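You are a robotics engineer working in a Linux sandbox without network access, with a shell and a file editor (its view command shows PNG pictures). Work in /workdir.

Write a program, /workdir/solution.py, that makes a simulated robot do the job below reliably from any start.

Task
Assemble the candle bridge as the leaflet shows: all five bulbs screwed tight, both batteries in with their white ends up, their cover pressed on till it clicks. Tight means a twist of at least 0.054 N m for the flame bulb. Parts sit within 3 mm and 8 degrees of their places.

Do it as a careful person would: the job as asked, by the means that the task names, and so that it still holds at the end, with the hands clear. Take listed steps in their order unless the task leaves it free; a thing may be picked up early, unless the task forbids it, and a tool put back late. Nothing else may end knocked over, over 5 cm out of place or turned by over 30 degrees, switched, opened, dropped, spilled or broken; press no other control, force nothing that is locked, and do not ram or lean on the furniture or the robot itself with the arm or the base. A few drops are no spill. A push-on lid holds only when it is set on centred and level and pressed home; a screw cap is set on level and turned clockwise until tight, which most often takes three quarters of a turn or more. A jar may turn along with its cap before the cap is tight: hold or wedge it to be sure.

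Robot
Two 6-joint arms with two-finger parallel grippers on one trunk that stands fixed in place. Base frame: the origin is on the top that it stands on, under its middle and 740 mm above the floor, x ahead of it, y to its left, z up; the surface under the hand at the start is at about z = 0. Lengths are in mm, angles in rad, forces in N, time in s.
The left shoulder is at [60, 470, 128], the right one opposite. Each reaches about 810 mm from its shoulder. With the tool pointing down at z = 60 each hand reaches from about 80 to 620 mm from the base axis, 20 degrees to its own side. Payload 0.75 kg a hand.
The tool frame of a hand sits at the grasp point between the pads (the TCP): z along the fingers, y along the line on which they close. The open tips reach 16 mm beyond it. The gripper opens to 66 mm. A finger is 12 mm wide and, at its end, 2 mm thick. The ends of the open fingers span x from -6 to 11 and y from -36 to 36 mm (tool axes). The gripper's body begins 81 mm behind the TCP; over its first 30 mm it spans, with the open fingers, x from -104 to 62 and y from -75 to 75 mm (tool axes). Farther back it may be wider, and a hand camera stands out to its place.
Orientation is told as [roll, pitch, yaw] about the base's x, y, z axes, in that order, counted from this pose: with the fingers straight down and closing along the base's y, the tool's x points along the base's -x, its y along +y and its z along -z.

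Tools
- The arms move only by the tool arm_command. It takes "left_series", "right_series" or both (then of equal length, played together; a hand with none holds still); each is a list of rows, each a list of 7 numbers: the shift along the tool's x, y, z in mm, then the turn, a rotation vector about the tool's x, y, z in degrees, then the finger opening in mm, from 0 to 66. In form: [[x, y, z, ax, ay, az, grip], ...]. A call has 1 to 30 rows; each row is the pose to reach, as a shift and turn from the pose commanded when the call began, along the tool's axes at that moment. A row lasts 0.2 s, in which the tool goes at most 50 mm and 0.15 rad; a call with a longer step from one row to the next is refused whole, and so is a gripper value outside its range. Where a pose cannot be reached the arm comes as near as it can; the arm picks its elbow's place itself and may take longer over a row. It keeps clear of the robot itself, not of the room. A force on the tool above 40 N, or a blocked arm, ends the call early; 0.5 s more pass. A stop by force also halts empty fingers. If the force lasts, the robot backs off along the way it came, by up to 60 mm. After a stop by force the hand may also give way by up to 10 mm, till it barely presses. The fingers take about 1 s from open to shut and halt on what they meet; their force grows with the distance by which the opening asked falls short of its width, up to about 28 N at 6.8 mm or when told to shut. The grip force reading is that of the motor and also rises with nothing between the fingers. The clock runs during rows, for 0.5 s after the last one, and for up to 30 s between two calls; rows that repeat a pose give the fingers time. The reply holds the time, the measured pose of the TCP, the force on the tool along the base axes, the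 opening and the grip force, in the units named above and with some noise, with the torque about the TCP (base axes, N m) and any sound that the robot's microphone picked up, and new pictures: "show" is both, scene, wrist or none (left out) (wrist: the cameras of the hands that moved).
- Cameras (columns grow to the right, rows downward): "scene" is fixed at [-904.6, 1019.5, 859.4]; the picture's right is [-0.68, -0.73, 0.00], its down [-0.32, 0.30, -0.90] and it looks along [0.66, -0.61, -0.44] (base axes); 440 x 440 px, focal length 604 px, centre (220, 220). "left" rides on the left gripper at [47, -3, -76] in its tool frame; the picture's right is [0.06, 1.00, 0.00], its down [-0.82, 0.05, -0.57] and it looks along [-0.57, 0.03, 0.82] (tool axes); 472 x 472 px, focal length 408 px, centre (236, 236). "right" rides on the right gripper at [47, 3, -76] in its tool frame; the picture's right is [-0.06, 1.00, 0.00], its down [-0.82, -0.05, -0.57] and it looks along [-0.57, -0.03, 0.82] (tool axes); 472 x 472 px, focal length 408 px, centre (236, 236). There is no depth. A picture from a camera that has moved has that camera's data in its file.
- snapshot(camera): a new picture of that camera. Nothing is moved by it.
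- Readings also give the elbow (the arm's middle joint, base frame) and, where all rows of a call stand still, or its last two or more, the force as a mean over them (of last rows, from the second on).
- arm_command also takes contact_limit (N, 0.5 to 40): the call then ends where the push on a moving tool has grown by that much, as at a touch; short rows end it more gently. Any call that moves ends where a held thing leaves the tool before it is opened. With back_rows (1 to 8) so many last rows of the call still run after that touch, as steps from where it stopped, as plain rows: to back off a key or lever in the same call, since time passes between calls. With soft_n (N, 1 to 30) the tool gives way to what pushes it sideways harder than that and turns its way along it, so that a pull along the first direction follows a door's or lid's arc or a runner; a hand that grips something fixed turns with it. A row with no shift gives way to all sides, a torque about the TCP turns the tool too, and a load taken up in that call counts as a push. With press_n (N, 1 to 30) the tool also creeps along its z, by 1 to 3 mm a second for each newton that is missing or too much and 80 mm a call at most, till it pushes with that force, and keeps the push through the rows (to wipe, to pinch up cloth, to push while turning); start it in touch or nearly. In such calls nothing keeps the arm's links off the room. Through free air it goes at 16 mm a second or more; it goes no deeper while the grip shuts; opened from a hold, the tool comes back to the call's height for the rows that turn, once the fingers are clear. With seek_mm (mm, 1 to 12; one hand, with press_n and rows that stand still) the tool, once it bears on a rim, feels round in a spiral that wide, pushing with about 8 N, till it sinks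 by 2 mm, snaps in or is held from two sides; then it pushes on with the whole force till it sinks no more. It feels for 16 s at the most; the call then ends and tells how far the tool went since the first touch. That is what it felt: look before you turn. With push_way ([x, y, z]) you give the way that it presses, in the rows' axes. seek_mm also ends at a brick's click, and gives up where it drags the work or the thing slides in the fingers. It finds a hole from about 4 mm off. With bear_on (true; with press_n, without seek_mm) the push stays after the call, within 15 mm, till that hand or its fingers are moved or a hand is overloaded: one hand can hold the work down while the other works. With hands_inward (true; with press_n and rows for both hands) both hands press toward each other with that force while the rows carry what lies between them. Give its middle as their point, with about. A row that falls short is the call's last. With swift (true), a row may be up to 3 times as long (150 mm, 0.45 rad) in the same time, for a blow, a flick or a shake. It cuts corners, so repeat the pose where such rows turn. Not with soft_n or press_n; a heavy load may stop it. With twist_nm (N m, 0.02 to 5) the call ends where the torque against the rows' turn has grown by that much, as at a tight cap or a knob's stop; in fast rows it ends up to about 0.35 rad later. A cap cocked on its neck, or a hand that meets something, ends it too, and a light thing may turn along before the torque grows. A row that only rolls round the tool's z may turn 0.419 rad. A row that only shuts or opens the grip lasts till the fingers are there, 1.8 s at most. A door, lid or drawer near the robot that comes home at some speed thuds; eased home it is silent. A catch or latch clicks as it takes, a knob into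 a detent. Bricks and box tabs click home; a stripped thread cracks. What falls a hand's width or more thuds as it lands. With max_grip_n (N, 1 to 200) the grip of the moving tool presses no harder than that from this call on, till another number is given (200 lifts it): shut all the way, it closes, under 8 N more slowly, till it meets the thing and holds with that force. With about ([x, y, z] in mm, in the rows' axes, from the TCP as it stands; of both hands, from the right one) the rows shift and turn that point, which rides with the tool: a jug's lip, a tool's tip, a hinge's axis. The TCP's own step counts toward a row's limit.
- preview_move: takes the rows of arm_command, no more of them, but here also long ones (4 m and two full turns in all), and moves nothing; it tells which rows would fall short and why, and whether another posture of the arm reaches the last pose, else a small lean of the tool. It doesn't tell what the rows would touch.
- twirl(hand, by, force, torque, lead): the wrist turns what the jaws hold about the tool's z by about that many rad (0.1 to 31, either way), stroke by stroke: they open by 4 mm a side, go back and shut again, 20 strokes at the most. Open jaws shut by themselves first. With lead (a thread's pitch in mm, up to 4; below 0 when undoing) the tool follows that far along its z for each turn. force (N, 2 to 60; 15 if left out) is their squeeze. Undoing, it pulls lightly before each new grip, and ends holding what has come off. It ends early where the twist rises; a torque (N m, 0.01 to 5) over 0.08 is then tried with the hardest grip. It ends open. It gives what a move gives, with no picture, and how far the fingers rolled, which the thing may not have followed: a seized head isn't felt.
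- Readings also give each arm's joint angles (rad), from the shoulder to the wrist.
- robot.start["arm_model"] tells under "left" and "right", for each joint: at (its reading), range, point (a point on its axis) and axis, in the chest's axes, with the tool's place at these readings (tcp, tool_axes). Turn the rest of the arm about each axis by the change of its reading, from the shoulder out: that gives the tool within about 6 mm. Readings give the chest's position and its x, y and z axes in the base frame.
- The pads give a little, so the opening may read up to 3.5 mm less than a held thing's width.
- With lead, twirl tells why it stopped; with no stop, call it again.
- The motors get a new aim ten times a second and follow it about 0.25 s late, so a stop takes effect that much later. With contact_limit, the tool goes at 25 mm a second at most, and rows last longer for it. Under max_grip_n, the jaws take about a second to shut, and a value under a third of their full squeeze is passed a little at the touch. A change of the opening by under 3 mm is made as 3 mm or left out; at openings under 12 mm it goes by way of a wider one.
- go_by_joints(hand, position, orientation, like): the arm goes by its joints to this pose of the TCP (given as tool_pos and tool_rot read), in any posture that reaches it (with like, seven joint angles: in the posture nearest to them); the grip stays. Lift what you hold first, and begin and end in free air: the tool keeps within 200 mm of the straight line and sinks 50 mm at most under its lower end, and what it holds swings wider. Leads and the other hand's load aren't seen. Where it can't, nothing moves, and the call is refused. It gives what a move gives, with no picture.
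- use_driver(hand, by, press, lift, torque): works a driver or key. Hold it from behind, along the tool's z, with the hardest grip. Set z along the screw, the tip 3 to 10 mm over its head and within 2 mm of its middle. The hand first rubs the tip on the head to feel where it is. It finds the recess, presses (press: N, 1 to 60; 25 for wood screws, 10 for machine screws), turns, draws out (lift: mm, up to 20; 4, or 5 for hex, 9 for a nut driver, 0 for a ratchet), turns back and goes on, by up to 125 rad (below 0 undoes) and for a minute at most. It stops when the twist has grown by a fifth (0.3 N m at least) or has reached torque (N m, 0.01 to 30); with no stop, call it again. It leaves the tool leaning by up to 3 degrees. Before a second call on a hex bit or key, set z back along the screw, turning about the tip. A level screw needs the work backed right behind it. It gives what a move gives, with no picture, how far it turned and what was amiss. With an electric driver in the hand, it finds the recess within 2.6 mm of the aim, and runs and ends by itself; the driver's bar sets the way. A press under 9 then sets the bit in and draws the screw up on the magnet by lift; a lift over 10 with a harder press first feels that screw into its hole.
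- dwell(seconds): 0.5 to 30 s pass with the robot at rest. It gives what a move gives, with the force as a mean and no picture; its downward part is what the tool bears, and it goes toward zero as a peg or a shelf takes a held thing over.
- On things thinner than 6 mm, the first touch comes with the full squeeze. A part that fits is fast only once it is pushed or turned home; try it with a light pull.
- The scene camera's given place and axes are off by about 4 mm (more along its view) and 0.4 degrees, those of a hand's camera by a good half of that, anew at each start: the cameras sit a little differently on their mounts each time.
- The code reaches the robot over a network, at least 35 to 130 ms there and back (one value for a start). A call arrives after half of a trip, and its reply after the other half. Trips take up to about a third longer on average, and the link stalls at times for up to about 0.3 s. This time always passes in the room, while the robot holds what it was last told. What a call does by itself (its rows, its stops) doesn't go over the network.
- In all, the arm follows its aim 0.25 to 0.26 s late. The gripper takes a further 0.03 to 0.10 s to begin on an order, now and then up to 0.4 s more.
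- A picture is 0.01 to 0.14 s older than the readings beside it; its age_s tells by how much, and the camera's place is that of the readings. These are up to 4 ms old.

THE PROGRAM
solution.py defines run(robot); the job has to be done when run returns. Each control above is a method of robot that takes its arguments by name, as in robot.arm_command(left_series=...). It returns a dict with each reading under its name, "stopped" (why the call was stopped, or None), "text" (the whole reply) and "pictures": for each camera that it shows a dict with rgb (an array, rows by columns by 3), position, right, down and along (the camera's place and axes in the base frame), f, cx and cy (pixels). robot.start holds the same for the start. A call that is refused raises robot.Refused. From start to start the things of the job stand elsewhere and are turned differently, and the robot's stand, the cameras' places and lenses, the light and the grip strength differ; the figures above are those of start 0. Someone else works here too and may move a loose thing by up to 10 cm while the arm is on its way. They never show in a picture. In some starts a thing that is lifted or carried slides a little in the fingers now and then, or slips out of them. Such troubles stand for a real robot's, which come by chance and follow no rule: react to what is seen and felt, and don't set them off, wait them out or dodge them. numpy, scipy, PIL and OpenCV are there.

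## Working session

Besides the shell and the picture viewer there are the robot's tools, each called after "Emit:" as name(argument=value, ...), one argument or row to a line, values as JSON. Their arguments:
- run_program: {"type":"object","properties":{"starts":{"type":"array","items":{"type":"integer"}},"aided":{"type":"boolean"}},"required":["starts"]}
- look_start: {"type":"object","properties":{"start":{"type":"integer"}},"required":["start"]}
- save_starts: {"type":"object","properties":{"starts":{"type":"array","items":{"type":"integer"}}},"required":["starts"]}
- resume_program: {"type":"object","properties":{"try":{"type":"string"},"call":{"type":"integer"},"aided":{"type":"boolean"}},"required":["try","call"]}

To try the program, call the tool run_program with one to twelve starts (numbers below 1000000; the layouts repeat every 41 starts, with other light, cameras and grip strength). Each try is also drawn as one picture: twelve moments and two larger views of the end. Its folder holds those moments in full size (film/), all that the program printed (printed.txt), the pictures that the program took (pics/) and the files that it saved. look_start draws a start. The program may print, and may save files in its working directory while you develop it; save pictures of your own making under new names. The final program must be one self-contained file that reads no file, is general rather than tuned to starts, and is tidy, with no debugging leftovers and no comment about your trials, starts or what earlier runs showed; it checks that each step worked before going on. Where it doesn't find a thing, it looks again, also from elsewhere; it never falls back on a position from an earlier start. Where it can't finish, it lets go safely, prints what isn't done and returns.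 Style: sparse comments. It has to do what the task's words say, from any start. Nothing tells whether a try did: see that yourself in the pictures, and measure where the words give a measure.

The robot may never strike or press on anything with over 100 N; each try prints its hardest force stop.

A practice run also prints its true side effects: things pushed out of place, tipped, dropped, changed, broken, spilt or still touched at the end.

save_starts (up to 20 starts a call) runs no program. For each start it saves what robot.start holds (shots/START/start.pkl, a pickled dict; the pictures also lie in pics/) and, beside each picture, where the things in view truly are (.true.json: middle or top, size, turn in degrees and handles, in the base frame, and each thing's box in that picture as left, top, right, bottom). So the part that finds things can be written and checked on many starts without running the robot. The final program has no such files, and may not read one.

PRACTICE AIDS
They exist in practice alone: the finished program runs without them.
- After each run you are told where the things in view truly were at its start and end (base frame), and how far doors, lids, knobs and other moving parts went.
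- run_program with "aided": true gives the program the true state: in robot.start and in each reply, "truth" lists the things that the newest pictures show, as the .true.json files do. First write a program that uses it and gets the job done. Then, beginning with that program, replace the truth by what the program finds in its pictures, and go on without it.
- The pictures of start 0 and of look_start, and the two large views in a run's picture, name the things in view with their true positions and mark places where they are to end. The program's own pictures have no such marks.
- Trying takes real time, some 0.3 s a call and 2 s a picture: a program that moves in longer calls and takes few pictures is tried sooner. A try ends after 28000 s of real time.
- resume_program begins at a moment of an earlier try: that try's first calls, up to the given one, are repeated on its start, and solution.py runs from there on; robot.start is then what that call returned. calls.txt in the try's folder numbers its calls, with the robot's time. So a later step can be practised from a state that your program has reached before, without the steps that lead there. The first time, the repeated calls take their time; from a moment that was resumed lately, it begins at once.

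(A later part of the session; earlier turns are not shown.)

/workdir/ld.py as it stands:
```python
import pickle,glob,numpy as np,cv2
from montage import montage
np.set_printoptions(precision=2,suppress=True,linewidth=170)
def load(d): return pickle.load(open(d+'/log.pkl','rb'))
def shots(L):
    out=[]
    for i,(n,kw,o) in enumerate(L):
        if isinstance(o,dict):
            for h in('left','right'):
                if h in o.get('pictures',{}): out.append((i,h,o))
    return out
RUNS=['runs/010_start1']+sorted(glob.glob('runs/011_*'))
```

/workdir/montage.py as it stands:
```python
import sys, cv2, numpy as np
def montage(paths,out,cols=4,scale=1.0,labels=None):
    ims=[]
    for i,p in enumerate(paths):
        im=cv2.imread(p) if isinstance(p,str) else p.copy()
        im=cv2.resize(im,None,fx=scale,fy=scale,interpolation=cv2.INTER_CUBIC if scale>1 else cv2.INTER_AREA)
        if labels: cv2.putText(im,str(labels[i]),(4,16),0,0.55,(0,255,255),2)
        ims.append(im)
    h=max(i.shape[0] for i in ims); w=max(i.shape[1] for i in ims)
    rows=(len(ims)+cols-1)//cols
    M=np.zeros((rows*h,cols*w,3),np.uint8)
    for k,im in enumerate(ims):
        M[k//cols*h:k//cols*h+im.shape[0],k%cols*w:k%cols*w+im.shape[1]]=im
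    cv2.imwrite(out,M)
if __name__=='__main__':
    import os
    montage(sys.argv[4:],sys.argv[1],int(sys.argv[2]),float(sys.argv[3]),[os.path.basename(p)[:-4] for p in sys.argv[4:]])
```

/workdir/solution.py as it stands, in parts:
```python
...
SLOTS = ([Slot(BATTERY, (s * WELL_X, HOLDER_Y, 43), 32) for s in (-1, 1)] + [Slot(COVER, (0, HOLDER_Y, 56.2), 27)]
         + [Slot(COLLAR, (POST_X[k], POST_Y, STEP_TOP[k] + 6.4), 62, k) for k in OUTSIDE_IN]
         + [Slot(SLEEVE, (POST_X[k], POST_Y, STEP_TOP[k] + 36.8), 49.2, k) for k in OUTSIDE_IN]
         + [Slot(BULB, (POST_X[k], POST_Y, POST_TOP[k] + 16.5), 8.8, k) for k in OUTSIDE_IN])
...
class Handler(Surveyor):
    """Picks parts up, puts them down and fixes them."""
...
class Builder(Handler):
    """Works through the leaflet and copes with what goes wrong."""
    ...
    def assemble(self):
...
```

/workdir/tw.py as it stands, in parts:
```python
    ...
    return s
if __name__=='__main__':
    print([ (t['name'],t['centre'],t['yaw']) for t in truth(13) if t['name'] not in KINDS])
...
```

Emit:
run_program(
  starts=[0,2,3,5,8,10,11,12,13,14,15,16],
  aided=true,
)

```text
start 0: the simulator could not run this start; take another

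start 2: the simulator could not run this start; take another

start 3: the program ran to its end; ended at 1311 s after 589 calls; force stops 0; side effects: none; picture: runs/027_start3/film.png
truly, at the start (base frame, mm): candle bridge middle [314.0, -34.0, 64.0], turned -15.0 degrees; candle collar middle [179.0, 203.0, 7.0], turned -135.0 degrees; candle sleeve middle [490.0, 318.0, 32.0], turned -165.0 degrees; candle collar middle [129.0, 275.0, 7.0], turned -141.0 degrees; candle sleeve middle [352.0, 349.0, 32.0], turned 93.0 degrees; candle collar middle [294.0, 264.0, 15.0], turned 59.0 degrees; candle sleeve middle [409.0, 342.0, 32.0], turned -59.0 degrees; candle collar middle [424.0, 261.0, 15.0], turned -14.0 degrees; candle sleeve middle [517.0, 247.0, 32.0], turned 179.0 degrees; candle collar middle [476.0, 425.0, 15.0], turned 173.0 degrees; candle sleeve middle [322.0, 189.0, 32.0], turned 166.0 degrees; battery middle [443.0, -442.0, 33.0], turned -55.0 degrees; battery middle [499.0, -290.0, 33.0], turned 24.0 degrees; flame bulb middle [197.0, -230.0, 9.0], turned -104.0 degrees; flame bulb middle [275.0, -403.0, 34.0], turned 10.0 degrees; flame bulb middle [512.0, -390.0, 34.0], turned 100.0 degrees
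truly, at the end (base frame, mm): candle bridge middle [241.0, -33.0, 64.0], turned -164.0 degrees; candle collar middle [356.0, -32.0, 37.0], turned -12.0 degrees; candle sleeve middle [356.0, -31.0, 67.0], turned 160.0 degrees; candle collar middle [248.0, -61.0, 73.0], turned 15.0 degrees; candle sleeve middle [249.0, -61.0, 103.0], turned 162.0 degrees; candle collar middle [302.0, -46.0, 55.0], turned -174.0 degrees; candle sleeve middle [195.0, -77.0, 85.0], turned 14.0 degrees; candle collar middle [195.0, -76.0, 55.0], turned 130.0 degrees; candle sleeve middle [141.0, -91.0, 67.0], turned 111.0 degrees; candle collar middle [141.0, -92.0, 37.0], turned 124.0 degrees; candle sleeve middle [302.0, -46.0, 85.0], turned -146.0 degrees; flame bulb middle [195.0, -77.0, 127.0], turned 128.0 degrees; flame bulb middle [249.0, -62.0, 145.0], turned -113.0 degrees; flame bulb middle [303.0, -47.0, 127.0], turned -5.0 degrees; flame bulb middle [141.0, -92.0, 109.0], turned 3.0 degrees; flame bulb middle [356.0, -32.0, 109.0], turned 79.0 degrees
The candle bridge is assembled.

start 5: the simulator could not run this start; take another

start 8: the program did not end by itself; ended at 128 s after 41 calls; force stops 0; side effects: none; picture: runs/027_start8/film.png
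truly, at the start (base frame, mm): candle bridge middle [343.0, -16.0, 64.0], turned 10.0 degrees; candle collar middle [262.0, 197.0, 15.0], turned 111.0 degrees; candle sleeve middle [317.0, 176.0, 32.0], turned 161.0 degrees; candle collar middle [233.0, 353.0, 15.0], turned -54.0 degrees; candle sleeve middle [485.0, 340.0, 32.0], turned 92.0 degrees; candle collar middle [218.0, 282.0, 11.0], turned 73.0 degrees; candle sleeve middle [346.0, 412.0, 32.0], turned -94.0 degrees; candle collar middle [510.0, 245.0, 15.0], turned -91.0 degrees; candle sleeve middle [495.0, 463.0, 11.0], turned -176.0 degrees; candle collar middle [403.0, 310.0, 15.0], turned 115.0 degrees; candle sleeve middle [427.0, 396.0, 32.0], turned 28.0 degrees; battery middle [340.0, -354.0, 33.0], turned -32.0 degrees; battery middle [422.0, -390.0, 33.0], turned 70.0 degrees; flame bulb middle [234.0, -227.0, 34.0], turned 175.0 degrees; flame bulb middle [262.0, -323.0, 34.0], turned -40.0 degrees; flame bulb middle [212.0, -272.0, 26.0], turned -18.0 degrees
truly, at the end (base frame, mm): candle bridge middle [236.0, -23.0, 64.0], turned -164.0 degrees; candle collar middle [262.0, 197.0, 15.0], turned 111.0 degrees; candle sleeve middle [317.0, 176.0, 32.0], turned 161.0 degrees; candle collar middle [233.0, 353.0, 15.0], turned -54.0 degrees; candle sleeve middle [485.0, 340.0, 32.0], turned 92.0 degrees; candle collar middle [218.0, 282.0, 11.0], turned 73.0 degrees; candle sleeve middle [346.0, 412.0, 32.0], turned -94.0 degrees; candle collar middle [510.0, 245.0, 15.0], turned -91.0 degrees; candle sleeve middle [495.0, 463.0, 11.0], turned -176.0 degrees; candle collar middle [403.0, 310.0, 15.0], turned 115.0 degrees; candle sleeve middle [427.0, 396.0, 32.0], turned 28.0 degrees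; battery middle [340.0, -354.0, 33.0], turned -32.0 degrees; battery middle [422.0, -390.0, 33.0], turned 70.0 degrees; flame bulb middle [234.0, -227.0, 34.0], turned 175.0 degrees; flame bulb middle [262.0, -323.0, 34.0], turned -40.0 degrees; flame bulb middle [212.0, -272.0, 26.0], turned -18.0 degrees

start 10: the program ran to its end; ended at 963 s after 361 calls; force stops 0; side effects: cb bulb1 is still touched; picture: runs/027_start10/film.png
truly, at the start (base frame, mm): candle bridge middle [222.0, -8.0, 64.0], turned 145.0 degrees; candle collar middle [31.0, 172.0, 7.0], turned 110.0 degrees; candle sleeve middle [324.0, 137.0, 11.0], turned 177.0 degrees; candle collar middle [34.0, 335.0, 7.0], turned -143.0 degrees; candle sleeve middle [244.0, 233.0, 32.0], turned -39.0 degrees; candle collar middle [98.0, 234.0, 7.0], turned -9.0 degrees; candle sleeve middle [416.0, 293.0, 32.0], turned 29.0 degrees; candle collar middle [296.0, 361.0, 15.0], turned -75.0 degrees; candle sleeve middle [386.0, 245.0, 32.0], turned -95.0 degrees; candle collar middle [342.0, 435.0, 13.0], turned 103.0 degrees; candle sleeve middle [396.0, 342.0, 32.0], turned -4.0 degrees; battery middle [354.0, -410.0, 33.0], turned -144.0 degrees; battery middle [275.0, -391.0, 33.0], turned 116.0 degrees; flame bulb middle [172.0, -288.0, 34.0], turned 0.0 degrees; flame bulb middle [125.0, -173.0, 26.0], turned -174.0 degrees; flame bulb middle [132.0, -219.0, 34.0], turned -25.0 degrees
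truly, at the end (base frame, mm): candle bridge middle [211.0, -35.0, 64.0], turned -168.0 degrees; candle collar middle [107.0, -87.0, 37.0], turned -72.0 degrees; candle sleeve middle [217.0, -65.0, 103.0], turned -21.0 degrees; candle collar middle [217.0, -64.0, 73.0], turned 52.0 degrees; candle sleeve middle [326.0, -41.0, 67.0], turned 71.0 degrees; candle collar middle [272.0, -52.0, 55.0], turned -121.0 degrees; candle sleeve middle [271.0, -52.0, 85.0], turned 68.0 degrees; candle collar middle [162.0, -76.0, 55.0], turned 91.0 degrees; candle sleeve middle [162.0, -75.0, 85.0], turned -135.0 degrees; candle collar middle [326.0, -42.0, 37.0], turned -158.0 degrees; candle sleeve middle [107.0, -87.0, 67.0], turned -43.0 degrees; flame bulb middle [262.0, -372.0, 216.0], turned 64.0 degrees; flame bulb middle [132.0, -219.0, 34.0], turned -25.0 degrees; flame bulb middle [326.0, -41.0, 109.0], turned 34.0 degrees; battery cover middle [203.0, 0.0, 56.0], turned -168.0 degrees; parts board middle [280.0, -310.0, 12.0], turned -90.0 degrees
Stopped: there is no place to put the part down.
Not fitted: bulb (4).

start 11: the program ran to its end; ended at 1187 s after 528 calls; force stops 0; side effects: cb bulb1 is still touched; picture: runs/027_start11/film.png
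truly, at the start (base frame, mm): candle bridge middle [324.0, -63.0, 64.0], turned -95.0 degrees; candle collar middle [182.0, 125.0, 13.0], turned -156.0 degrees; candle sleeve middle [503.0, 307.0, 11.0], turned 95.0 degrees; candle sleeve middle [427.0, 242.0, 32.0], turned 77.0 degrees; candle collar middle [152.0, 244.0, 7.0], turned -78.0 degrees; candle sleeve middle [340.0, 385.0, 32.0], turned -97.0 degrees; candle collar middle [285.0, 390.0, 13.0], turned -143.0 degrees; candle sleeve middle [353.0, 250.0, 32.0], turned -137.0 degrees; candle collar middle [438.0, 352.0, 15.0], turned 100.0 degrees; candle sleeve middle [287.0, 154.0, 32.0], turned 127.0 degrees; battery middle [289.0, -236.0, 33.0], turned 66.0 degrees; battery middle [355.0, -327.0, 33.0], turned -15.0 degrees; flame bulb middle [163.0, -239.0, 26.0], turned -180.0 degrees; flame bulb middle [226.0, -276.0, 34.0], turned 135.0 degrees; flame bulb middle [184.0, -343.0, 34.0], turned -146.0 degrees; flame bulb middle [308.0, -456.0, 34.0], turned 149.0 degrees
truly, at the end (base frame, mm): candle bridge middle [298.0, -334.0, 135.0], turned -177.0 degrees; candle collar middle [392.0, -359.0, 67.0], turned 144.0 degrees; candle sleeve middle [315.0, -364.0, 170.0], turned 111.0 degrees; candle collar middle [244.0, -367.0, 147.0], turned -169.0 degrees; candle sleeve middle [198.0, -370.0, 179.0], turned -18.0 degrees; candle collar middle [303.0, -365.0, 142.0], turned 86.0 degrees; candle sleeve middle [360.0, -361.0, 132.0], turned -12.0 degrees; candle collar middle [347.0, -362.0, 104.0], turned -84.0 degrees; candle sleeve middle [256.0, -367.0, 175.0], turned -112.0 degrees; candle collar middle [186.0, -370.0, 151.0], turned 76.0 degrees; flame bulb middle [375.0, -361.0, 171.0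], turned -151.0 degrees; flame bulb middle [273.0, -366.0, 217.0], turned 132.0 degrees; flame bulb middle [184.0, -343.0, 34.0], turned -146.0 degrees; flame bulb middle [213.0, -369.0, 218.0], turned 53.0 degrees; battery cover middle [293.0, -299.0, 128.0], turned 3.0 degrees; parts board middle [330.0, -360.0, 12.0], turned -90.0 degrees
Stopped: there is no place to put the part down.
Not fitted: bulb (2).

start 12: the program ran to its end; ended at 1469 s after 647 calls; force stops 0; side effects: none; picture: runs/027_start12/film.png
truly, at the start (base frame, mm): candle bridge middle [241.0, 32.0, 64.0], turned 126.0 degrees; candle collar middle [245.0, 265.0, 15.0], turned -90.0 degrees; candle sleeve middle [351.0, 183.0, 11.0], turned -180.0 degrees; candle collar middle [165.0, 362.0, 11.0], turned -32.0 degrees; candle sleeve middle [514.0, 281.0, 11.0], turned -91.0 degrees; candle collar middle [174.0, 245.0, 13.0], turned 57.0 degrees; candle sleeve middle [387.0, 396.0, 32.0], turned -136.0 degrees; candle collar middle [344.0, 479.0, 15.0], turned 23.0 degrees; candle sleeve middle [414.0, 295.0, 32.0], turned -75.0 degrees; candle collar middle [282.0, 380.0, 15.0], turned -100.0 degrees; candle sleeve middle [323.0, 256.0, 32.0], turned -73.0 degrees; battery middle [298.0, -397.0, 25.0], turned 90.0 degrees; battery middle [313.0, -267.0, 33.0], turned -110.0 degrees; flame bulb middle [190.0, -268.0, 34.0], turned 153.0 degrees; flame bulb middle [194.0, -158.0, 34.0], turned -149.0 degrees; flame bulb middle [219.0, -315.0, 34.0], turned 118.0 degrees
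truly, at the end (base frame, mm): candle bridge middle [229.0, -53.0, 64.0], turned -163.0 degrees; candle collar middle [130.0, -114.0, 37.0], turned 66.0 degrees; candle sleeve middle [184.0, -98.0, 85.0], turned 57.0 degrees; candle collar middle [238.0, -82.0, 73.0], turned 161.0 degrees; candle sleeve middle [238.0, -82.0, 103.0], turned -93.0 degrees; candle collar middle [184.0, -98.0, 55.0], turned -108.0 degrees; candle sleeve middle [291.0, -65.0, 85.0], turned 57.0 degrees; candle collar middle [345.0, -49.0, 37.0], turned 43.0 degrees; candle sleeve middle [130.0, -114.0, 67.0], turned -137.0 degrees; candle collar middle [291.0, -66.0, 55.0], turned -10.0 degrees; candle sleeve middle [345.0, -49.0, 67.0], turned 144.0 degrees; flame bulb middle [291.0, -65.0, 127.0], turned 98.0 degrees; flame bulb middle [130.0, -114.0, 109.0], turned 147.0 degrees; flame bulb middle [184.0, -97.0, 127.0], turned 129.0 degrees; flame bulb middle [345.0, -49.0, 109.0], turned -170.0 degrees; flame bulb middle [237.0, -81.0, 145.0], turned 12.0 degrees
The candle bridge is assembled.

start 13: the program ran to its end; ended at 1072 s after 425 calls; force stops 0; side effects: cb bulb1 is still touched; picture: runs/027_start13/film.png
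truly, at the start (base frame, mm): candle bridge middle [369.0, -20.0, 64.0], turned -86.0 degrees; candle collar middle [160.0, 202.0, 7.0], turned -78.0 degrees; candle sleeve middle [317.0, 184.0, 32.0], turned 52.0 degrees; candle sleeve middle [323.0, 314.0, 32.0], turned 89.0 degrees; candle collar middle [141.0, 314.0, 7.0], turned 14.0 degrees; candle sleeve middle [503.0, 180.0, 32.0], turned -98.0 degrees; candle collar middle [398.0, 267.0, 15.0], turned 116.0 degrees; candle sleeve middle [409.0, 378.0, 32.0], turned -94.0 degrees; battery middle [562.0, -386.0, 7.0], turned 90.0 degrees; battery middle [483.0, -325.0, 33.0], turned 72.0 degrees; flame bulb middle [264.0, -379.0, 34.0], turned 8.0 degrees; flame bulb middle [214.0, -238.0, 26.0], turned 176.0 degrees; flame bulb middle [217.0, -358.0, 26.0], turned -21.0 degrees; flame bulb middle [404.0, -260.0, 34.0], turned -15.0 degrees; flame bulb middle [526.0, -328.0, 34.0], turned 153.0 degrees; battery cover middle [358.0, -436.0, 22.0], turned 42.0 degrees
truly, at the end (base frame, mm): candle bridge middle [195.0, -52.0, 64.0], turned -166.0 degrees; candle collar middle [310.0, -54.0, 37.0], turned 52.0 degrees; candle collar middle [256.0, -67.0, 55.0], turned 144.0 degrees; candle sleeve middle [257.0, -67.0, 85.0], turned -79.0 degrees; candle collar middle [203.0, -81.0, 73.0], turned 10.0 degrees; candle sleeve middle [202.0, -81.0, 103.0], turned -48.0 degrees; candle sleeve middle [311.0, -54.0, 67.0], turned -135.0 degrees; candle collar middle [148.0, -94.0, 55.0], turned -67.0 degrees; candle sleeve middle [148.0, -94.0, 85.0], turned -16.0 degrees; flame bulb middle [264.0, -379.0, 34.0], turned 8.0 degrees; flame bulb middle [268.0, -373.0, 224.0], turned 136.0 degrees; flame bulb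 middle [217.0, -358.0, 26.0], turned -21.0 degrees; flame bulb middle [93.0, -108.0, 112.0], turned -106.0 degrees; flame bulb middle [311.0, -54.0, 109.0], turned -179.0 degrees; battery cover middle [186.0, -17.0, 56.0], turned 14.0 degrees; parts board middle [380.0, 300.0, 12.0], turned -90.0 degrees
Stopped: there is no place to put the part down.
Not fitted: bulb (4).

start 14: the program ran to its end; ended at 1459 s after 637 calls; force stops 0; side effects: cb bulb1 is still touched; picture: runs/027_start14/film.png
truly, at the start (base frame, mm): candle bridge middle [302.0, 24.0, 64.0], turned -19.0 degrees; candle collar middle [228.0, 291.0, 15.0], turned 127.0 degrees; candle sleeve middle [304.0, 406.0, 32.0], turned 59.0 degrees; candle collar middle [103.0, 262.0, 7.0], turned -97.0 degrees; candle sleeve middle [300.0, 334.0, 32.0], turned -168.0 degrees; candle collar middle [188.0, 443.0, 15.0], turned -38.0 degrees; candle sleeve middle [441.0, 276.0, 32.0], turned 1.0 degrees; candle collar middle [320.0, 265.0, 15.0], turned -90.0 degrees; candle sleeve middle [513.0, 415.0, 11.0], turned -88.0 degrees; candle collar middle [321.0, 466.0, 15.0], turned 104.0 degrees; candle sleeve middle [349.0, 322.0, 32.0], turned 157.0 degrees; battery middle [323.0, -349.0, 33.0], turned -48.0 degrees; battery middle [434.0, -98.0, 7.0], turned -180.0 degrees; flame bulb middle [194.0, -157.0, 34.0], turned 23.0 degrees; flame bulb middle [241.0, -140.0, 34.0], turned 90.0 degrees; flame bulb middle [450.0, -252.0, 34.0], turned 120.0 degrees
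truly, at the end (base frame, mm): candle bridge middle [235.0, -38.0, 64.0], turned -162.0 degrees; candle collar middle [297.0, -50.0, 55.0], turned 15.0 degrees; candle sleeve middle [191.0, -83.0, 85.0], turned -174.0 degrees; candle collar middle [191.0, -83.0, 55.0], turned 124.0 degrees; candle sleeve middle [298.0, -50.0, 85.0], turned -46.0 degrees; candle collar middle [244.0, -66.0, 73.0], turned -99.0 degrees; candle collar middle [351.0, -33.0, 37.0], turned 70.0 degrees; candle sleeve middle [244.0, -67.0, 103.0], turned -62.0 degrees; candle collar middle [137.0, -100.0, 37.0], turned -149.0 degrees; candle sleeve middle [138.0, -101.0, 67.0], turned -117.0 degrees; flame bulb middle [138.0, -101.0, 109.0], turned -49.0 degrees; flame bulb middle [265.0, -368.0, 223.0], turned 170.0 degrees; flame bulb middle [191.0, -84.0, 127.0], turned -82.0 degrees; flame bulb middle [298.0, -50.0, 127.0], turned -67.0 degrees; battery cover middle [224.0, -4.0, 56.0], turned -163.0 degrees; parts board middle [330.0, 350.0, 12.0], turned -90.0 degrees
Stopped: there is no place to put the part down.
Not fitted: bulb (1).

start 15: the program ran to its end; ended at 1801 s after 739 calls; force stops 0; side effects: cb bulb0 on the floor; picture: runs/027_start15/film.png
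truly, at the start (base frame, mm): candle bridge middle [321.0, 52.0, 64.0], turned -69.0 degrees; candle collar middle [182.0, 263.0, 15.0], turned 103.0 degrees; candle sleeve middle [369.0, 358.0, 32.0], turned 121.0 degrees; candle collar middle [204.0, 472.0, 15.0], turned -93.0 degrees; candle sleeve middle [450.0, 284.0, 32.0], turned -177.0 degrees; candle collar middle [172.0, 324.0, 12.0], turned -103.0 degrees; candle sleeve middle [469.0, 513.0, 11.0], turned 175.0 degrees; candle collar middle [308.0, 316.0, 15.0], turned -177.0 degrees; candle sleeve middle [476.0, 338.0, 32.0], turned -87.0 degrees; candle collar middle [362.0, 411.0, 15.0], turned -4.0 degrees; candle sleeve middle [417.0, 375.0, 32.0], turned -105.0 degrees; battery middle [392.0, -381.0, 33.0], turned -133.0 degrees; battery middle [396.0, -263.0, 33.0], turned -57.0 degrees; flame bulb middle [182.0, -182.0, 17.0], turned -92.0 degrees; flame bulb middle [220.0, -144.0, 34.0], turned -43.0 degrees; flame bulb middle [159.0, -239.0, 26.0], turned -144.0 degrees
truly, at the end (base frame, mm): candle bridge middle [239.0, -28.0, 64.0], turned -164.0 degrees; candle collar middle [247.0, -58.0, 73.0], turned -63.0 degrees; candle sleeve middle [301.0, -42.0, 85.0], turned -143.0 degrees; candle collar middle [301.0, -42.0, 55.0], turned 89.0 degrees; candle sleeve middle [354.0, -25.0, 67.0], turned 155.0 degrees; candle collar middle [193.0, -74.0, 55.0], turned -25.0 degrees; candle sleeve middle [247.0, -58.0, 103.0], turned 30.0 degrees; candle collar middle [355.0, -26.0, 37.0], turned -28.0 degrees; candle sleeve middle [140.0, -89.0, 67.0], turned -148.0 degrees; candle collar middle [140.0, -89.0, 37.0], turned 2.0 degrees; candle sleeve middle [194.0, -74.0, 85.0], turned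 -40.0 degrees; flame bulb middle [301.0, -41.0, 127.0], turned 21.0 degrees; flame bulb middle [194.0, -73.0, 127.0], turned -177.0 degrees; flame bulb middle [355.0, -25.0, 109.0], turned 72.0 degrees; flame bulb middle [140.0, -89.0, 109.0], turned 156.0 degrees; battery cover middle [229.0, 6.0, 56.0], turned -165.0 degrees
Stopped: the bulb was missed.
Not fitted: bulb (1).

start 16: the program ran to its end; ended at 1519 s after 663 calls; force stops 0; side effects: none; picture: runs/027_start16/film.png
truly, at the start (base frame, mm): candle bridge middle [235.0, -45.0, 64.0], turned 130.0 degrees; candle collar middle [195.0, 165.0, 15.0], turned -90.0 degrees; candle sleeve middle [404.0, 416.0, 11.0], turned -180.0 degrees; candle collar middle [127.0, 195.0, 14.0], turned 72.0 degrees; candle sleeve middle [356.0, 371.0, 32.0], turned 31.0 degrees; candle collar middle [138.0, 305.0, 15.0], turned -69.0 degrees; candle sleeve middle [393.0, 206.0, 32.0], turned 45.0 degrees; candle sleeve middle [386.0, 152.0, 32.0], turned -64.0 degrees; candle collar middle [214.0, 278.0, 15.0], turned -124.0 degrees; candle sleeve middle [330.0, 200.0, 32.0], turned 89.0 degrees; battery middle [278.0, -414.0, 33.0], turned 135.0 degrees; battery middle [426.0, -336.0, 33.0], turned 129.0 degrees; flame bulb middle [257.0, -480.0, 34.0], turned 78.0 degrees; flame bulb middle [334.0, -173.0, 9.0], turned 166.0 degrees; battery cover middle [341.0, -439.0, 22.0], turned -94.0 degrees; bridge leaflet middle [530.0, -55.0, 133.0], turned -90.0 degrees
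truly, at the end (base frame, mm): candle bridge middle [227.0, -38.0, 64.0], turned -166.0 degrees; candle collar middle [343.0, -39.0, 37.0], turned 38.0 degrees; candle sleeve middle [235.0, -67.0, 103.0], turned 101.0 degrees; candle collar middle [180.0, -81.0, 55.0], turned -41.0 degrees; candle sleeve middle [289.0, -53.0, 85.0], turned -132.0 degrees; candle collar middle [235.0, -67.0, 73.0], turned -61.0 degrees; candle sleeve middle [343.0, -39.0, 67.0], turned 20.0 degrees; candle sleeve middle [126.0, -94.0, 67.0], turned -129.0 degrees; candle collar middle [289.0, -53.0, 55.0], turned -8.0 degrees; candle sleeve middle [180.0, -81.0, 85.0], turned 155.0 degrees; flame bulb middle [343.0, -40.0, 109.0], turned -131.0 degrees; flame bulb middle [289.0, -54.0, 127.0], turned -160.0 degrees; flame bulb middle [235.0, -67.0, 145.0], turned -131.0 degrees; flame bulb middle [126.0, -95.0, 109.0], turned -1.0 degrees; flame bulb middle [180.0, -81.0, 127.0], turned 67.0 degrees; battery cover middle [218.0, -4.0, 56.0], turned -167.0 degrees
The candle bridge is assembled.
```

```bash
cd /workdir; ls runs/027_start8 runs/027_start0 2>&1 | tr '\n' ' '; cat runs/027_start8/printed.txt | tail -5; tail -3 runs/027_start8/dbg.txt; for n in 10 11; do echo == $n; awk '/^SLOT 13 /{f=1} f' runs/027_start$n/dbg.txt | grep -v "bridge 0\.[5-9]" | sed 's/  */ /g' | cut -c1-140 | uniq | tail -n 52 | head -48; done
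```

```text
runs/027_start0: dbg.txt pics printed.txt solution.py  runs/027_start8: calls.txt dbg.txt film film.png pics printed.txt solution.py     bridge 0.86 748 [-0.4   0.26  0.03  0.08  0.08 -0.02]
    grip 51.8
    carried [ 4.65  3.5  -5.    0.01 -0.    0.01] 51.8
== 10
SLOT 13 bulb
 pick bulb right [ 381.53 -366.43 34.7 ] up 1.00 lean 0 cost 2.68 score 0.92 67 [-0.73 0.02 0.71 0.09 0.09 2.72]
 at [-0.2 -0.29 -0.15 -0.04 -0.43 -0.18]
 grip 17.8 18.5
 load 0.79 75 [-0.24 0.09 0.3 0.67 -0.19 -0. ]
 load 0.85 68 [ 0.44 -0.07 1.95 -0.09 -0.28 -0.02]
 down 10 [-0.98 -0.05 0.14 -0.46 0.25 0.39]
 down 5 [ 0.33 0.33 1.17 -0.21 0.16 0.06]
 down -4.5 [ 0.11 0.13 1.47 -0.23 0.07 -0.13] [11.4 19.3 10.1]
 load 0.82 67 [ 0.19 -0.19 -0.08 -1.35 -0.55 0. ]
 thread [ 0.45 -0.8 5.38] [ 0.23 -0.71]
 stroke [ 0.07 0.22 -0.54] [-0.3 0.21 -2.45] [0.02 0.04 0.01 0.04] 5.4 17.8
 stroke [-0.71 -0.31 -1.95] [-0.22 -1.25 -3.34] [0.04 0.01 0.06 0.05] 5.4 17.8
 stroke [ 0.12 -0.26 1.72] [-0.12 -1.13 1.07] [0.09 0.1 0.16 0.21] 2.0 17.5
 seen bulb 0.79 79 4287 0.84 [-0.04 0.2 0.43 0.16 -0.22 0.01]
CHECKPOINT 339
SLOT 14 bulb
 pick bulb right [ 133.01 -172.62 25.6 ] up 1.00 lean 0 cost 2.62 score 0.91 64 [ 0.26 -0.63 0.71 -0.11 0.02 -1.41]
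 at [-0.37 0. -0.16 0.12 -0.12 0.03]
 grip 17.5 18.4
 load 0.90 64 [ 0.36 -0.13 0.04 -0.07 -0.21 -0.01]
 load 0.89 64 [ 0.03 0.01 0.07 -0.01 0.25 -0.02]
 down 10 [-1.03 -0.11 -0.56 0.11 -0.61 0.28]
 down 5 [-0.13 0.27 1.05 0.06 -0.88 -0.14]
 down -4.5 [ 0.54 -0.08 1.13 0.17 -1.27 0.16] [ 1.2 4.4 12.6]
 load 0.63 60 [ 2.09 0.15 0.67 -0.4 -0.58 -0.04]
 thread [-0.16 -2.65 3.08] [ 2.67 -0.61]
 STALLED
 load 0.90 64 [-1.6 -0.24 0.36 -3.39 1.16 0.02]
 bridge 0.27 478 [ 3.17 -0.33 -0.35 -0.12 0.27 -3.53]
 peek peek_01_bridge.png
TROUBLE the bridge is not where it was refit_bridge
TROUBLE there is no place to put the part down withdraw
real 1697.16 cpu 120.45
== 11
CHECKPOINT 383
SLOT 14 bulb
 pick bulb right [ 309.13 -458.47 32.09] up 1.00 lean 0 cost 3.68 score 0.94 64 [-1.85 0.07 2.08 -0.04 0.1 0.71]
 at [-0.71 -0.11 -0.36 0.01 -0.25 0.06]
 grip 17.3 19.5
 load 0.86 67 [-0.46 -0.14 1.25 0.17 -0.27 -0.01]
 load 0.85 66 [-0.23 0.07 0.41 -0.24 0.34 -0.02]
 down 10 [ 1.17 0.74 1.39 0.08 0.36 -0.07]
 down 5 [-0.62 0.26 -1.17 0.32 0.6 -0.07]
 down -4.5 [-0.33 -0.6 0.57 0.2 0.53 0.28] [-0.1 2.8 8.9]
 load 0.79 68 [ 0.1 0.06 -0.08 0.33 0.42 -0.01]
 thread [0.35 0.37 5.26] [-0.02 -0.49]
 stroke [ 0.13 -0.6 -0.68] [-0.04 -0.4 -1.33] [0.07 0.04 0.03] 3.0 17.8
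 peek peek_02_bridge.png
 stroke [ 0.41 -1.05 -3.39] [-0.11 -0.62 -4.24] [0.03 0.05 0.02] 3.0 17.8
 stroke [ 0.27 -0.55 -0.65] [ 0.58 -0.68 -1.74] [0.08 0.09 0.05] 3.0 17.8
 stroke [-0.1 -0.32 -0.97] [-0.21 -0.15 -1.85] [0.08 0.01 0.02] 3.0 17.8
 stroke [0.17 0.43 0.43] [ 0.12 -0.7 -0.73] [0. 0.08 0.1 ] 3.0 17.6
 stroke [-0.16 -0.21 -2.77] [-0.62 -0.13 -3.24] [0.16 0.19 0.26] 1.8 17.8
 seen bulb 0.55 80 4331 0.71 [-1.39 -0.01 1.55 0.04 2. 0.03]
CHECKPOINT 454
SLOT 15 bulb
 pick bulb right [ 163.99 -241.36 26.56] up 1.00 lean 0 cost 3.9 score 0.87 63 [-0.46 0.19 0.04 -0. 0.13 3.35]
 at [ 0.03 -0.47 -0.54 0.39 -0.18 0.11]
 grip 17.3 17.8
 load 0.84 65 [ 0.27 -0.13 0.16 -0.35 -0.34 -0.04]
 load 0.88 67 [-0.28 0.09 0.52 -0.29 0.44 0.06]
 down 10 [-0.81 0.19 1.06 -0.03 -0.31 0.16]
 down 5 [-0.45 -0.44 -0.83 0.1 -0.06 0.15]
 down -4.5 [ 0.14 -0.76 0.52 0.21 -0.29 -0.16] [ 7.6 13.1 7.8]
 load 0.79 65 [ 0.25 -0. -0.28 0.29 -0.45 -0.01]
 thread [0.34 0.33 5.25] [-0.04 0.15]
 stroke [0.26 0.04 0.42] [ 0.05 -0.04 -1.07] [0.03 0.05 0.11 0.08 0.05] 5.4 17.6
 stroke [ 0.42 -0.01 -1.85] [-0.33 0.16 -3.5 ] [0.05 0.03 0.06 0.04] 5.4 17.6
 stroke [0.38 0.44 0.15] [-0.96 -1.03 -0.93] [0.08 0.22 0.2 ] 3.0 17.8
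 seen bulb 0.63 79 4259 0.77 [-0.73 -0.81 1.23 -0.71 0.76 0.03]
CHECKPOINT 506
SLOT 16 bulb
 pick bulb right [ 226.84 -278.33 33.77] up 1.00 lean 0 cost 4.19 score 0.94 64 [-0.85 -0.13 1.28 -0.08 0.08 -3.52]
 at [-0.42 0.17 0.06 0.18 0.07 0.03]
 grip 17.6 17.3
 load 0.86 68 [ 0.16 -0.08 0.97 0.27 -0.35 -0.01]
 load 0.88 66 [ 0.13 0.05 -0.05 -0.13 0.19 0.03]
 down 10 [-0.76 -0.38 -0.05 -0.17 -0.19 -0.01]
 down 5 [ 0.35 1.07 0.75 -0.05 -0.38 0.03]
 down -4.5 [ 0.62 -0.17 2.03 0.04 -0.55 0.08] [ 4. 12.3 16.2]
 load 0.73 75 [ 1.61 -0.04 0.21 -1.42 4.92 0.1 ]
 thread [2.12 1.32 4.16] [-3.84 -2.05]
```

```bash
cd /workdir && tail -8 runs/027_start11/dbg.txt | cut -c1-140; for n in 13 14 15; do echo == $n; f=runs/027_start$n/dbg.txt; l=$(awk '/^SLOT 13 /{f=1} f&&/STALLED|TROUBLE/{print NR; exit}' $f); sed -n "$((l-12)),$((l+24))p" $f | grep -v "bridge 0\.[5-9]" | sed 's/  */ /g' | cut -c1-140 | uniq; done
```

```text
TROUBLE there is no place to put the part down withdraw
TROUBLE there is no place to put the part down withdraw
TROUBLE there is no place to put the part down withdraw
TROUBLE there is no place to put the part down withdraw
TROUBLE there is no place to put the part down withdraw
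TROUBLE there is no place to put the part down withdraw
TROUBLE there is no place to put the part down withdraw
real 2017.58 cpu 131.46
== 13
 at [-0.06 0.37 -1.66 0.07 -0.08 -0.05]
 grip 17.6 18.5
 load 0.80 65 [-0.22 0.02 0.23 0.63 -0.41 -0.02]
 load 0.81 66 [-0.21 0.03 0.48 -0.12 0.52 0.02]
 down 10 [-0.73 -0.97 -0.08 -0.57 -0.1 -0.17]
 down 5 [ 0.15 0.47 0.04 -0.1 0.04 -0.16]
 down -4.5 [-0.1 -0.06 0.51 0.1 -0. 0.14] [ 0.5 5.2 11.7]
 load 0.71 66 [ 0.89 -0.14 -0.67 -0.6 -0.05 0.02]
 thread [-0.11 -1.63 4.91] [-0.41 1.04]
 STALLED
TROUBLE out of reach move
HEARD thud
STOP right stopped in row 14 (right hand): the held thing left the tool; the commanded pose is now the measured one [-0.4 -3.5 -2.8]
TROUBLE stopped in row 14 (right hand): the held thing left the tool; the commanded pose is now the measured one move
lead bulb [139.93 -89.9 224.66]
 pick bulb right [ 214.9 -235.91 26.54] up 1.00 lean 0 cost 2.93 score 0.72 63 [ 0.23 0.1 -0.3 -0.06 0.13 16.05]
 at [-0.18 -0.4 -0.64 0.55 -0.35 -0.09]
 grip 17.5 18.1
 load 0.80 67 [ 0.32 -0.04 -0.08 0.26 -0.28 0.01]
 bridge 0.27 576 [11.94 -2.32 0.78 -0.16 0.28 -2.63]
 peek peek_07_bridge.png
TROUBLE the bridge is not where it was refit_bridge
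TROUBLE there is no place to put the part down withdraw
real 1809.62 cpu 133.78
== 14
 at [-1.24 1.75 0.29 0.52 -0.09 0.01]
 grip 17.6 18.8
 load 0.74 49 [ 0.64 -0.21 -0.86 -0.81 0.01 -0.12]
 load 0.79 49 [ 0.12 0.07 -0.19 -0.22 -0.14 -0.02]
 down 10 [ 0.84 -0.46 0.48 0.24 -0.25 0.11]
 down 5 [ 0.15 0.19 1.92 0.33 -0.26 -0.44]
 down -4.5 [-0.24 -0.11 1.15 0.45 -0.18 0.08] [ 8.8 21.7 11. ]
 load 0.61 51 [ 4.19 0.14 1.1 -0.1 -4.27 -0.02]
 thread [3.96 2.94 5.14] [3.3 3.55]
 STALLED
 load 0.59 47 [-3.52 -0.3 -1.18 -0.13 0.92 0.04]
 peek peek_12_load.png
 down 10 [ 0.07 0.19 1.75 -1.01 0.5 0.03]
 down 5 [-0.23 -0.68 -0.55 -0.7 0.29 0.04]
 down -4.5 [-0.15 -0.06 2.34 -0.4 0.15 0.05] [10.7 24.3 6. ]
 down -8 [-0.08 0. 5.65 0.1 -0.12 -0.13] [ 9.9 24. 7.4]
 STALLED
 load 0.60 52 [ 0.54 0.48 -0.94 0.79 6.99 0.11]
 down 10 [ 0.54 -0.39 0.62 -3.14 1.25 0.11]
 down 5 [ 0.15 0.18 0.2 -1.49 0.62 0.11]
 down -4.5 [-0.12 -0.15 6.92 -0.05 0.22 -0.07] [ 9.3 20.3 9.3]
 down -8 [ 0.32 0.34 10.16 0.95 -0.22 -0.16] [ 6.6 14.7 16. ]
 STALLED
 load 0.83 50 [-1.26 -0.17 0.82 0.42 -1.67 0.05]
 down 10 [-0.38 0.98 0.75 0.88 -0.54 0.33]
 down 5 [ 0.25 0.16 -1.2 0.07 -0.45 -0.2 ]
 down -4.5 [ 0.57 -0.85 1.81 -0.13 -0.24 0.1 ] [ 4.7 8.7 12.4]
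 load 0.61 56 [ 2.91 -0.01 1.28 0.66 3.33 0.07]
 thread [2.74 2.65 5. ] [-1.77 -2.85]
 STALLED
== 15
 grip 17.6 17.0
 load 0.64 50 [-0.05 -0.57 2.92 -0.17 12.42 0.05]
 load 0.67 48 [-0.88 0.37 1.5 0.25 1.41 0.14]
 down 10 [ 0.53 0.44 0.14 -0.54 0.53 0.13]
 down 5 [-1.98 -1.17 1.92 0.05 0.17 0.43]
 down -4.5 [ 0.05 0.21 2.97 0.39 -0.64 -0.27] [4.5 5.4 4.9]
 down -8 [ 0.18 1.81 5.56 1.01 -0.88 -0.85] [8.4 7.6 9.3]
 load 0.64 47 [-0.51 0.03 1.15 0. -0.29 0.02]
 thread [ 0.08 -2.29 5.1 ] [1.38 0.44]
 STALLED
 load 0.63 48 [ 0.11 -0.16 0.07 0. 0.79 -0.06]
 down 10 [-0.62 -0.45 -0.79 0.25 0.64 -0.16]
 down 5 [-0.05 0.23 -0.71 0.24 0.69 0.01]
 down -4.5 [ 0.27 1.25 1.17 0.53 0.56 -0.22] [5.2 4.4 9.4]
 load 0.64 48 [ 0.25 0.08 -0.46 0.03 1.06 -0.04]
 thread [-0.84 -1.32 6.05] [-0.85 1.58]
 STALLED
 load 0.58 48 [ 0.36 0.21 -0.38 -0.03 0.5 -0.04]
 peek peek_05_load.png
 down 10 [-0.9 0.03 0.5 0.16 -0.18 0.35]
 down 5 [-0.32 0.15 0.73 0.12 -0.25 -0.16]
 down -4.5 [-0.34 0.43 2.21 0.42 -0.19 -0.34] [ 6.1 5. 13.1]
 down -8 [ 0.07 1.69 5.37 0.81 -0.26 -0.42] [ 5.1 4.5 13.5]
 load 0.53 51 [ 1.74 0.05 -2.09 0.01 1.24 0.02]
 peek peek_06_load.png
 thread [-1.08 -2.08 8.99] [0.01 1.76]
 STALLED
 load 0.48 48 [-2.74 -0.06 -2.03 0.01 0.67 -0.01]
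 peek peek_07_load.png
```

```bash
cd /workdir && rm -rf runs/027_start0 runs/027_start2 runs/027_start5; python3 rep.py 027 | grep -v "\[1[3-7] bulb\]" | cut -c1-150 | head -90; grep -h "^    thread" runs/02[4-7]_*/dbg.txt | tr -d '[]' | awk '{printf "%.1f/%.1f/%.0f ", $4, sqrt($2*$2+$3*$3), sqrt($5*$5+$6*$6)}'
```

```text
== runs/027_start3 slots 18 real 2092.8 cpu 120.34 things 18
  150 [7 collar] load 0.70 206 [-0.23 -0.05 1.77 0.01 4.3 -0.58]
== runs/027_start8 slots 1     carried [ 4.65  3.5  -5.    0.01 -0.    0.01] 51.8 things 18
== runs/027_start10 slots 15 real 1697.16 cpu 120.45 things 18
  116 [5 collar] load 0.68 206 [ 0.1 -0.15 0.25 0.78 4.79 0.21]
  118 [5 collar] load 0.74 199 [-2.62 0.64 3.42 -0.39 0.36 -0.12]
  149 [7 collar] load 0.95 202 [-1.75 0.03 3.75 -0. -1.79 0.53]
== runs/027_start11 slots 17 real 2017.58 cpu 131.46 things 18
  31 [0 battery] STOP right stopped in row 7 (right hand): the held thing left the tool; the commanded pose is now the measured one [11.3 12.9 6. ]
  32 [0 battery] TROUBLE stopped in row 7 (right hand): the held thing left the tool; the commanded pose is now the measured one travel
  34 [0 battery] new battery [ 210.08 -133.83 6.82] 0.01 0.95
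  55 [1 battery] lay down [ 285. -170. 7.] [0.99 0.14 0. ]
  81 [2 cover] down 5 [-0.31 -2.18 -4.08 -0.52 0.13 -0.13]
  129 [5 collar] TROUBLE the collar has to be taken another way pick
  133 [5 collar] TROUBLE the collar was missed pick
  154 [6 collar] load 0.66 192 [ -3.56 0.18 0.68 -0.5 -25.74 -0.3 ]
  156 [6 collar] load 0.80 202 [ 2.92 -0.19 -0.08 0.94 25.24 -0.47]
  159 [6 collar] down 5 [ 0.69 0.52 0.85 -2.88 -1.32 -0.27]
  167 [7 collar] search collar 0.7
  168 [7 collar] new collar [100.46 245.53 6.19] 1.0 0.92
  169 [7 collar] TROUBLE no collar can be taken choose
  178 [7 collar] down 5 [ 2.01 -0.25 -0.11 0.73 0.14 -0.05]
  255 [12 sleeve] bridge 0.00 0 [ 0. 0. 0.03 -0.01 -0.21 0. ]
== runs/027_start12 slots 18 real 2347.79 cpu 140.04 things 17
  60 [2 cover] search cover 0.7
  61 [2 cover] new cover [ 428.89 -282.78 21.94] 1.0 0.94
  62 [2 cover] TROUBLE no cover can be taken choose
  103 [4 collar] load 0.83 312 [ 1.99 0.02 -3.15 -0.03 -0.27 -0.13]
  128 [5 collar] STALLED
  157 [7 collar] gone collar [161.66 364.51 10.47] 0.0
  160 [7 collar] TROUBLE the collar is not where it was pick
  162 [7 collar] new collar [102.76 361.48 6.51] 1.0 0.96
  229 [11 sleeve] at [ 2.25 0.34 1.42 -0.25 -0.26 0.57]
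  249 [12 sleeve] bridge 0.00 0 [ 0. 0. -0.71 0.04 0.25 0. ]
  252 [12 sleeve] bridge 0.00 0 [ 0. 0. -0.71 0.04 0.25 0. ]
== runs/027_start13 slots 15 real 1809.62 cpu 133.78 things 18
  47 [1 battery] lay down [ 450. -470. 7.] [-0. -1. 0.]
  101 [4 collar] gone collar [395.21 271.24 14.68] 0.0
  102 [4 collar] new collar [416.04 328.71 12.32] 1.0 0.69
  105 [4 collar] TROUBLE the collar is not where it was pick
  145 [6 collar] load 0.69 192 [-3.34 0.39 4.42 0.67 -0.45 0.11]
  152 [6 collar] bridge 0.47 640 [ 0.47 0.57 0.53 -0.29 0.08 0.22]
  154 [6 collar] seen collar 0.16 100 7572 0.80 [-0.12 0.29 1.79 -0.09 -0.05 -0.09]
  155 [6 collar] NOTE not seen seated None
  157 [6 collar] seen collar 0.20 139 3641 0.76 [-0.18 -0.25 5.54 0.26 0.12 0.04]
  158 [6 collar] NOTE not seen seated None
  161 [6 collar] seen collar 0.20 123 3678 0.75 [ 0.16 0.1 3.6 0.03 0.36 -0.07]
  162 [6 collar] NOTE not seen seated None
  164 [6 collar] seen collar 0.19 92 2066 0.70 [-0.09 -0.03 8.67 0.04 0.09 0.02]
  165 [6 collar] NOTE not seen seated None
  166 [6 collar] TROUBLE the collar does not sit in its place inspect
  168 [6 collar] HEARD thud
  186 [7 collar] search collar 0.7
  187 [7 collar] new collar [183.45 408.75 7.06] 1.0 0.89
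  188 [7 collar] TROUBLE no collar can be taken choose
  216 [8 sleeve] STALLED
  282 [12 sleeve] bridge 0.00 0 [ 0. 0. -1.79 0.15 0. -0. ]
  285 [12 sleeve] bridge 0.00 0 [ 0. 0. -1.79 0.15 0. -0. ]
== runs/027_start14 slots 18 real 2333.49 cpu 148.4 things 18
  47 [1 battery] lay down [ 465. -455. 7.] [ 0.04 -1. 0. ]
  49 [1 battery] gone battery [ 465. -455. 7.] 0.27
  52 [1 battery] TROUBLE the battery is not where it was pick
  54 [1 battery] new battery [ 469.94 -453.81 7.08] 0.0 0.93
  59 [1 battery] TROUBLE no free way for the arm plan_route
  60 [1 battery] lay down [ 465. -455. 25.] [0. 0. 1.]
  78 [2 cover] gone cover [ 373.16 -398.64 21.25] 0.02
  81 [2 cover] TROUBLE the cover is not where it was pick
  83 [2 cover] new cover [ 316.66 -439.67 14.55] 1.0 0.94
  161 [6 collar] load 0.61 209 [ -3.13 0.22 0.36 -0.57 -24.91 -0.35]
  164 [6 collar] down 5 [-2.48 1.22 -0.12 2.46 1.31 0.14]
  167 [6 collar] STALLED
  168 [6 collar] load 0.95 217 [ 3.75 -0.22 -1.9 0.1 -1.63 0.19]
  174 [6 collar] down -3 [ 2.76 -4.05 23.18 -2.73 -0.27 0.56] [-3. 2.4 20.1]
  183 [7 collar] bridge 0.07 519 [ 2.63 2.25 -0.61 -0.02 -0.05 0.79]
  185 [7 collar] TROUBLE the bridge is not where it was refit_bridge
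  186 [7 collar] lay down [285. 175. 6.4] [0. 0. 1.]
  188 [7 collar] bridge found [270.88 42.54 -1.02] -146.34
== runs/027_start15 slots 18 real 2502.63 cpu 149.25 things 19
  54 [1 battery] down 5 [-0.13 1.44 4.91 0.89 -0.22 -0.19]
  103 [4 collar] load 0.81 294 [ 0.67 0.01 -2.62 -0.06 -0.2 -0.12]
  121 [5 collar] load 0.72 185 [-2.62 0.29 3.21 -0.44 1.18 -0.05]
  128 [5 collar] STOP left stopped in row 11 (left hand): the held thing left the tool; the commanded pose is now the measured one [-0.5 3.1 -1.4]
  129 [5 collar] TROUBLE stopped in row 11 (left hand): the held thing left the tool; the commanded pose is now the measured one move
  136 [5 collar] load 0.72 185 [-2.53 0.28 3.09 0.14 1.94 0.16]
  139 [5 collar] down 5 [ 2.11 -1.15 2.51 -0.44 -0.01 0.08]
  165 [7 collar] search collar 0.7
  166 [7 collar] TROUBLE no collar can be taken choose
  167 [7 collar] search collar -0.7
  168 [7 collar] new collar [ 451.93 -172.24 27.31] -0.03 0.75
  169 [7 collar] TROUBLE no collar can be taken choose
5.5/0.5/0 4.1/0.7/0 5.5/0.5/0 4.7/0.8/1 5.1/0.7/1 5.3/0.7/1 4.7/0.6/0 4.8/0.6/0 4.8/1.0/1 6.5/0.5/0 5.1/0.8/0 3.5/0.2/2 4.5/0.1/0 5.7/0.7/0 4.3/0.9/0 4.4/0.9/0 4.5/0.5/1 3.8/0.8/0 4.3/0.3/0 4.3/0.6/0 4.0/1.2/2 4.5/0.5/0 4.2/0.4/0 4.1/0.2/0 6.3/0.6/0 5.7/1.3/1 5.2/1.3/1 5.0/0.5/0 5.2/1.0/1 5.1/0.9/0 5.4/0.9/1 3.1/2.7/3 5.1/0.1/0 5.3/0.5/0 5.2/0.5/0 4.2/2.5/4 5.8/1.2/1 4.5/1.2/1 2.8/3.4/5 5.6/0.6/0 7.3/0.9/1 6.4/1.4/7 5.1/1.1/1 4.9/1.6/1 5.4/0.9/0 5.4/0.5/1 4.6/0.4/0 5.2/0.4/0 5.1/4.9/5 5.0/3.8/3 6.8/4.0/3 5.4/0.5/0 4.4/0.5/2 4.6/0.4/0 2.9/0.4/2 5.1/2.3/1 6.0/1.6/2 9.0/2.3/2 3.9/1.4/2 3.9/0.9/1 5.5/0.9/0 5.2/1.0/1 5.0/0.3/0 5.0/0.3/1 6.4/0.8/1 5.8/0.8/0 4.0/0.9/0 5.3/0.5/0 6.2/0.6/0 4.2/0.1/1 
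```

```bash
cd /workdir && cat > replay.py <<'EOF'
"""Replay a run offline with its own solution.py and collect the in-hand fits: python3 replay.py runs/027_start3 ..."""
from ld import *
import sys,runpy,os,importlib.util
class Fake:
    class Refused(Exception): pass
    def __init__(s,L): s.L=L; s.i=0; s.start=L[0][2]
    def arm_command(s,**kw):
        s.i+=1
        if s.i>=len(s.L): raise SystemExit
        return s.L[s.i][2]
def module(d):
    sp=importlib.util.spec_from_file_location('sol',d+'/solution.py'); m=importlib.util.module_from_spec(sp); sp.loader.exec_module(m)
    m.log=lambda *a:None; m.peek=lambda *a,**k:None; m.checkpoint=lambda *a:None
    return m
def collect(d):
    L=load(d); m=module(d); rb=Fake(L); b=m.Builder(rb); out=[]
    orig=m.Handler.refit_load
    def hook(p):
        a=p.arm; prior=a.hold.copy()
        try: orig(p)
        finally:
            o=L[rb.i][2]
            out.append(dict(run=d,call=rb.i,side=a.side,part=a.held.part.name,prior=prior,hold=a.hold.copy(),errors=a.errors,tool=a.tool,width=a.width,lean=a.grasp.lean,
               bridge=b.world.bridge,seated={m.SLOTS.index(k):T for k,T in b.world.seated.items()},reply={k:v for k,v in o.items() if k!='text'}))
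    m.Handler.refit_load=staticmethod(hook)
    try: b.assemble()
    except (SystemExit,m.Trouble): pass
    pickle.dump(out,open(d+'/loads.pkl','wb')); print(d,len(out),rb.i,len(L),flush=True)
if __name__=='__main__':
    for d in sys.argv[1:]: collect(d)
EOF
(python3 replay.py runs/027_start{3,10,11,12} > o0.txt 2>&1 &) ; timeout 570 python3 replay.py runs/027_start{13,14,15} > o1.txt 2>&1; cat o0.txt o1.txt
```

```text
runs/027_start3 42 587 590
runs/027_start10 33 360 362
runs/027_start13 37 424 426
runs/027_start14 53 636 638
```

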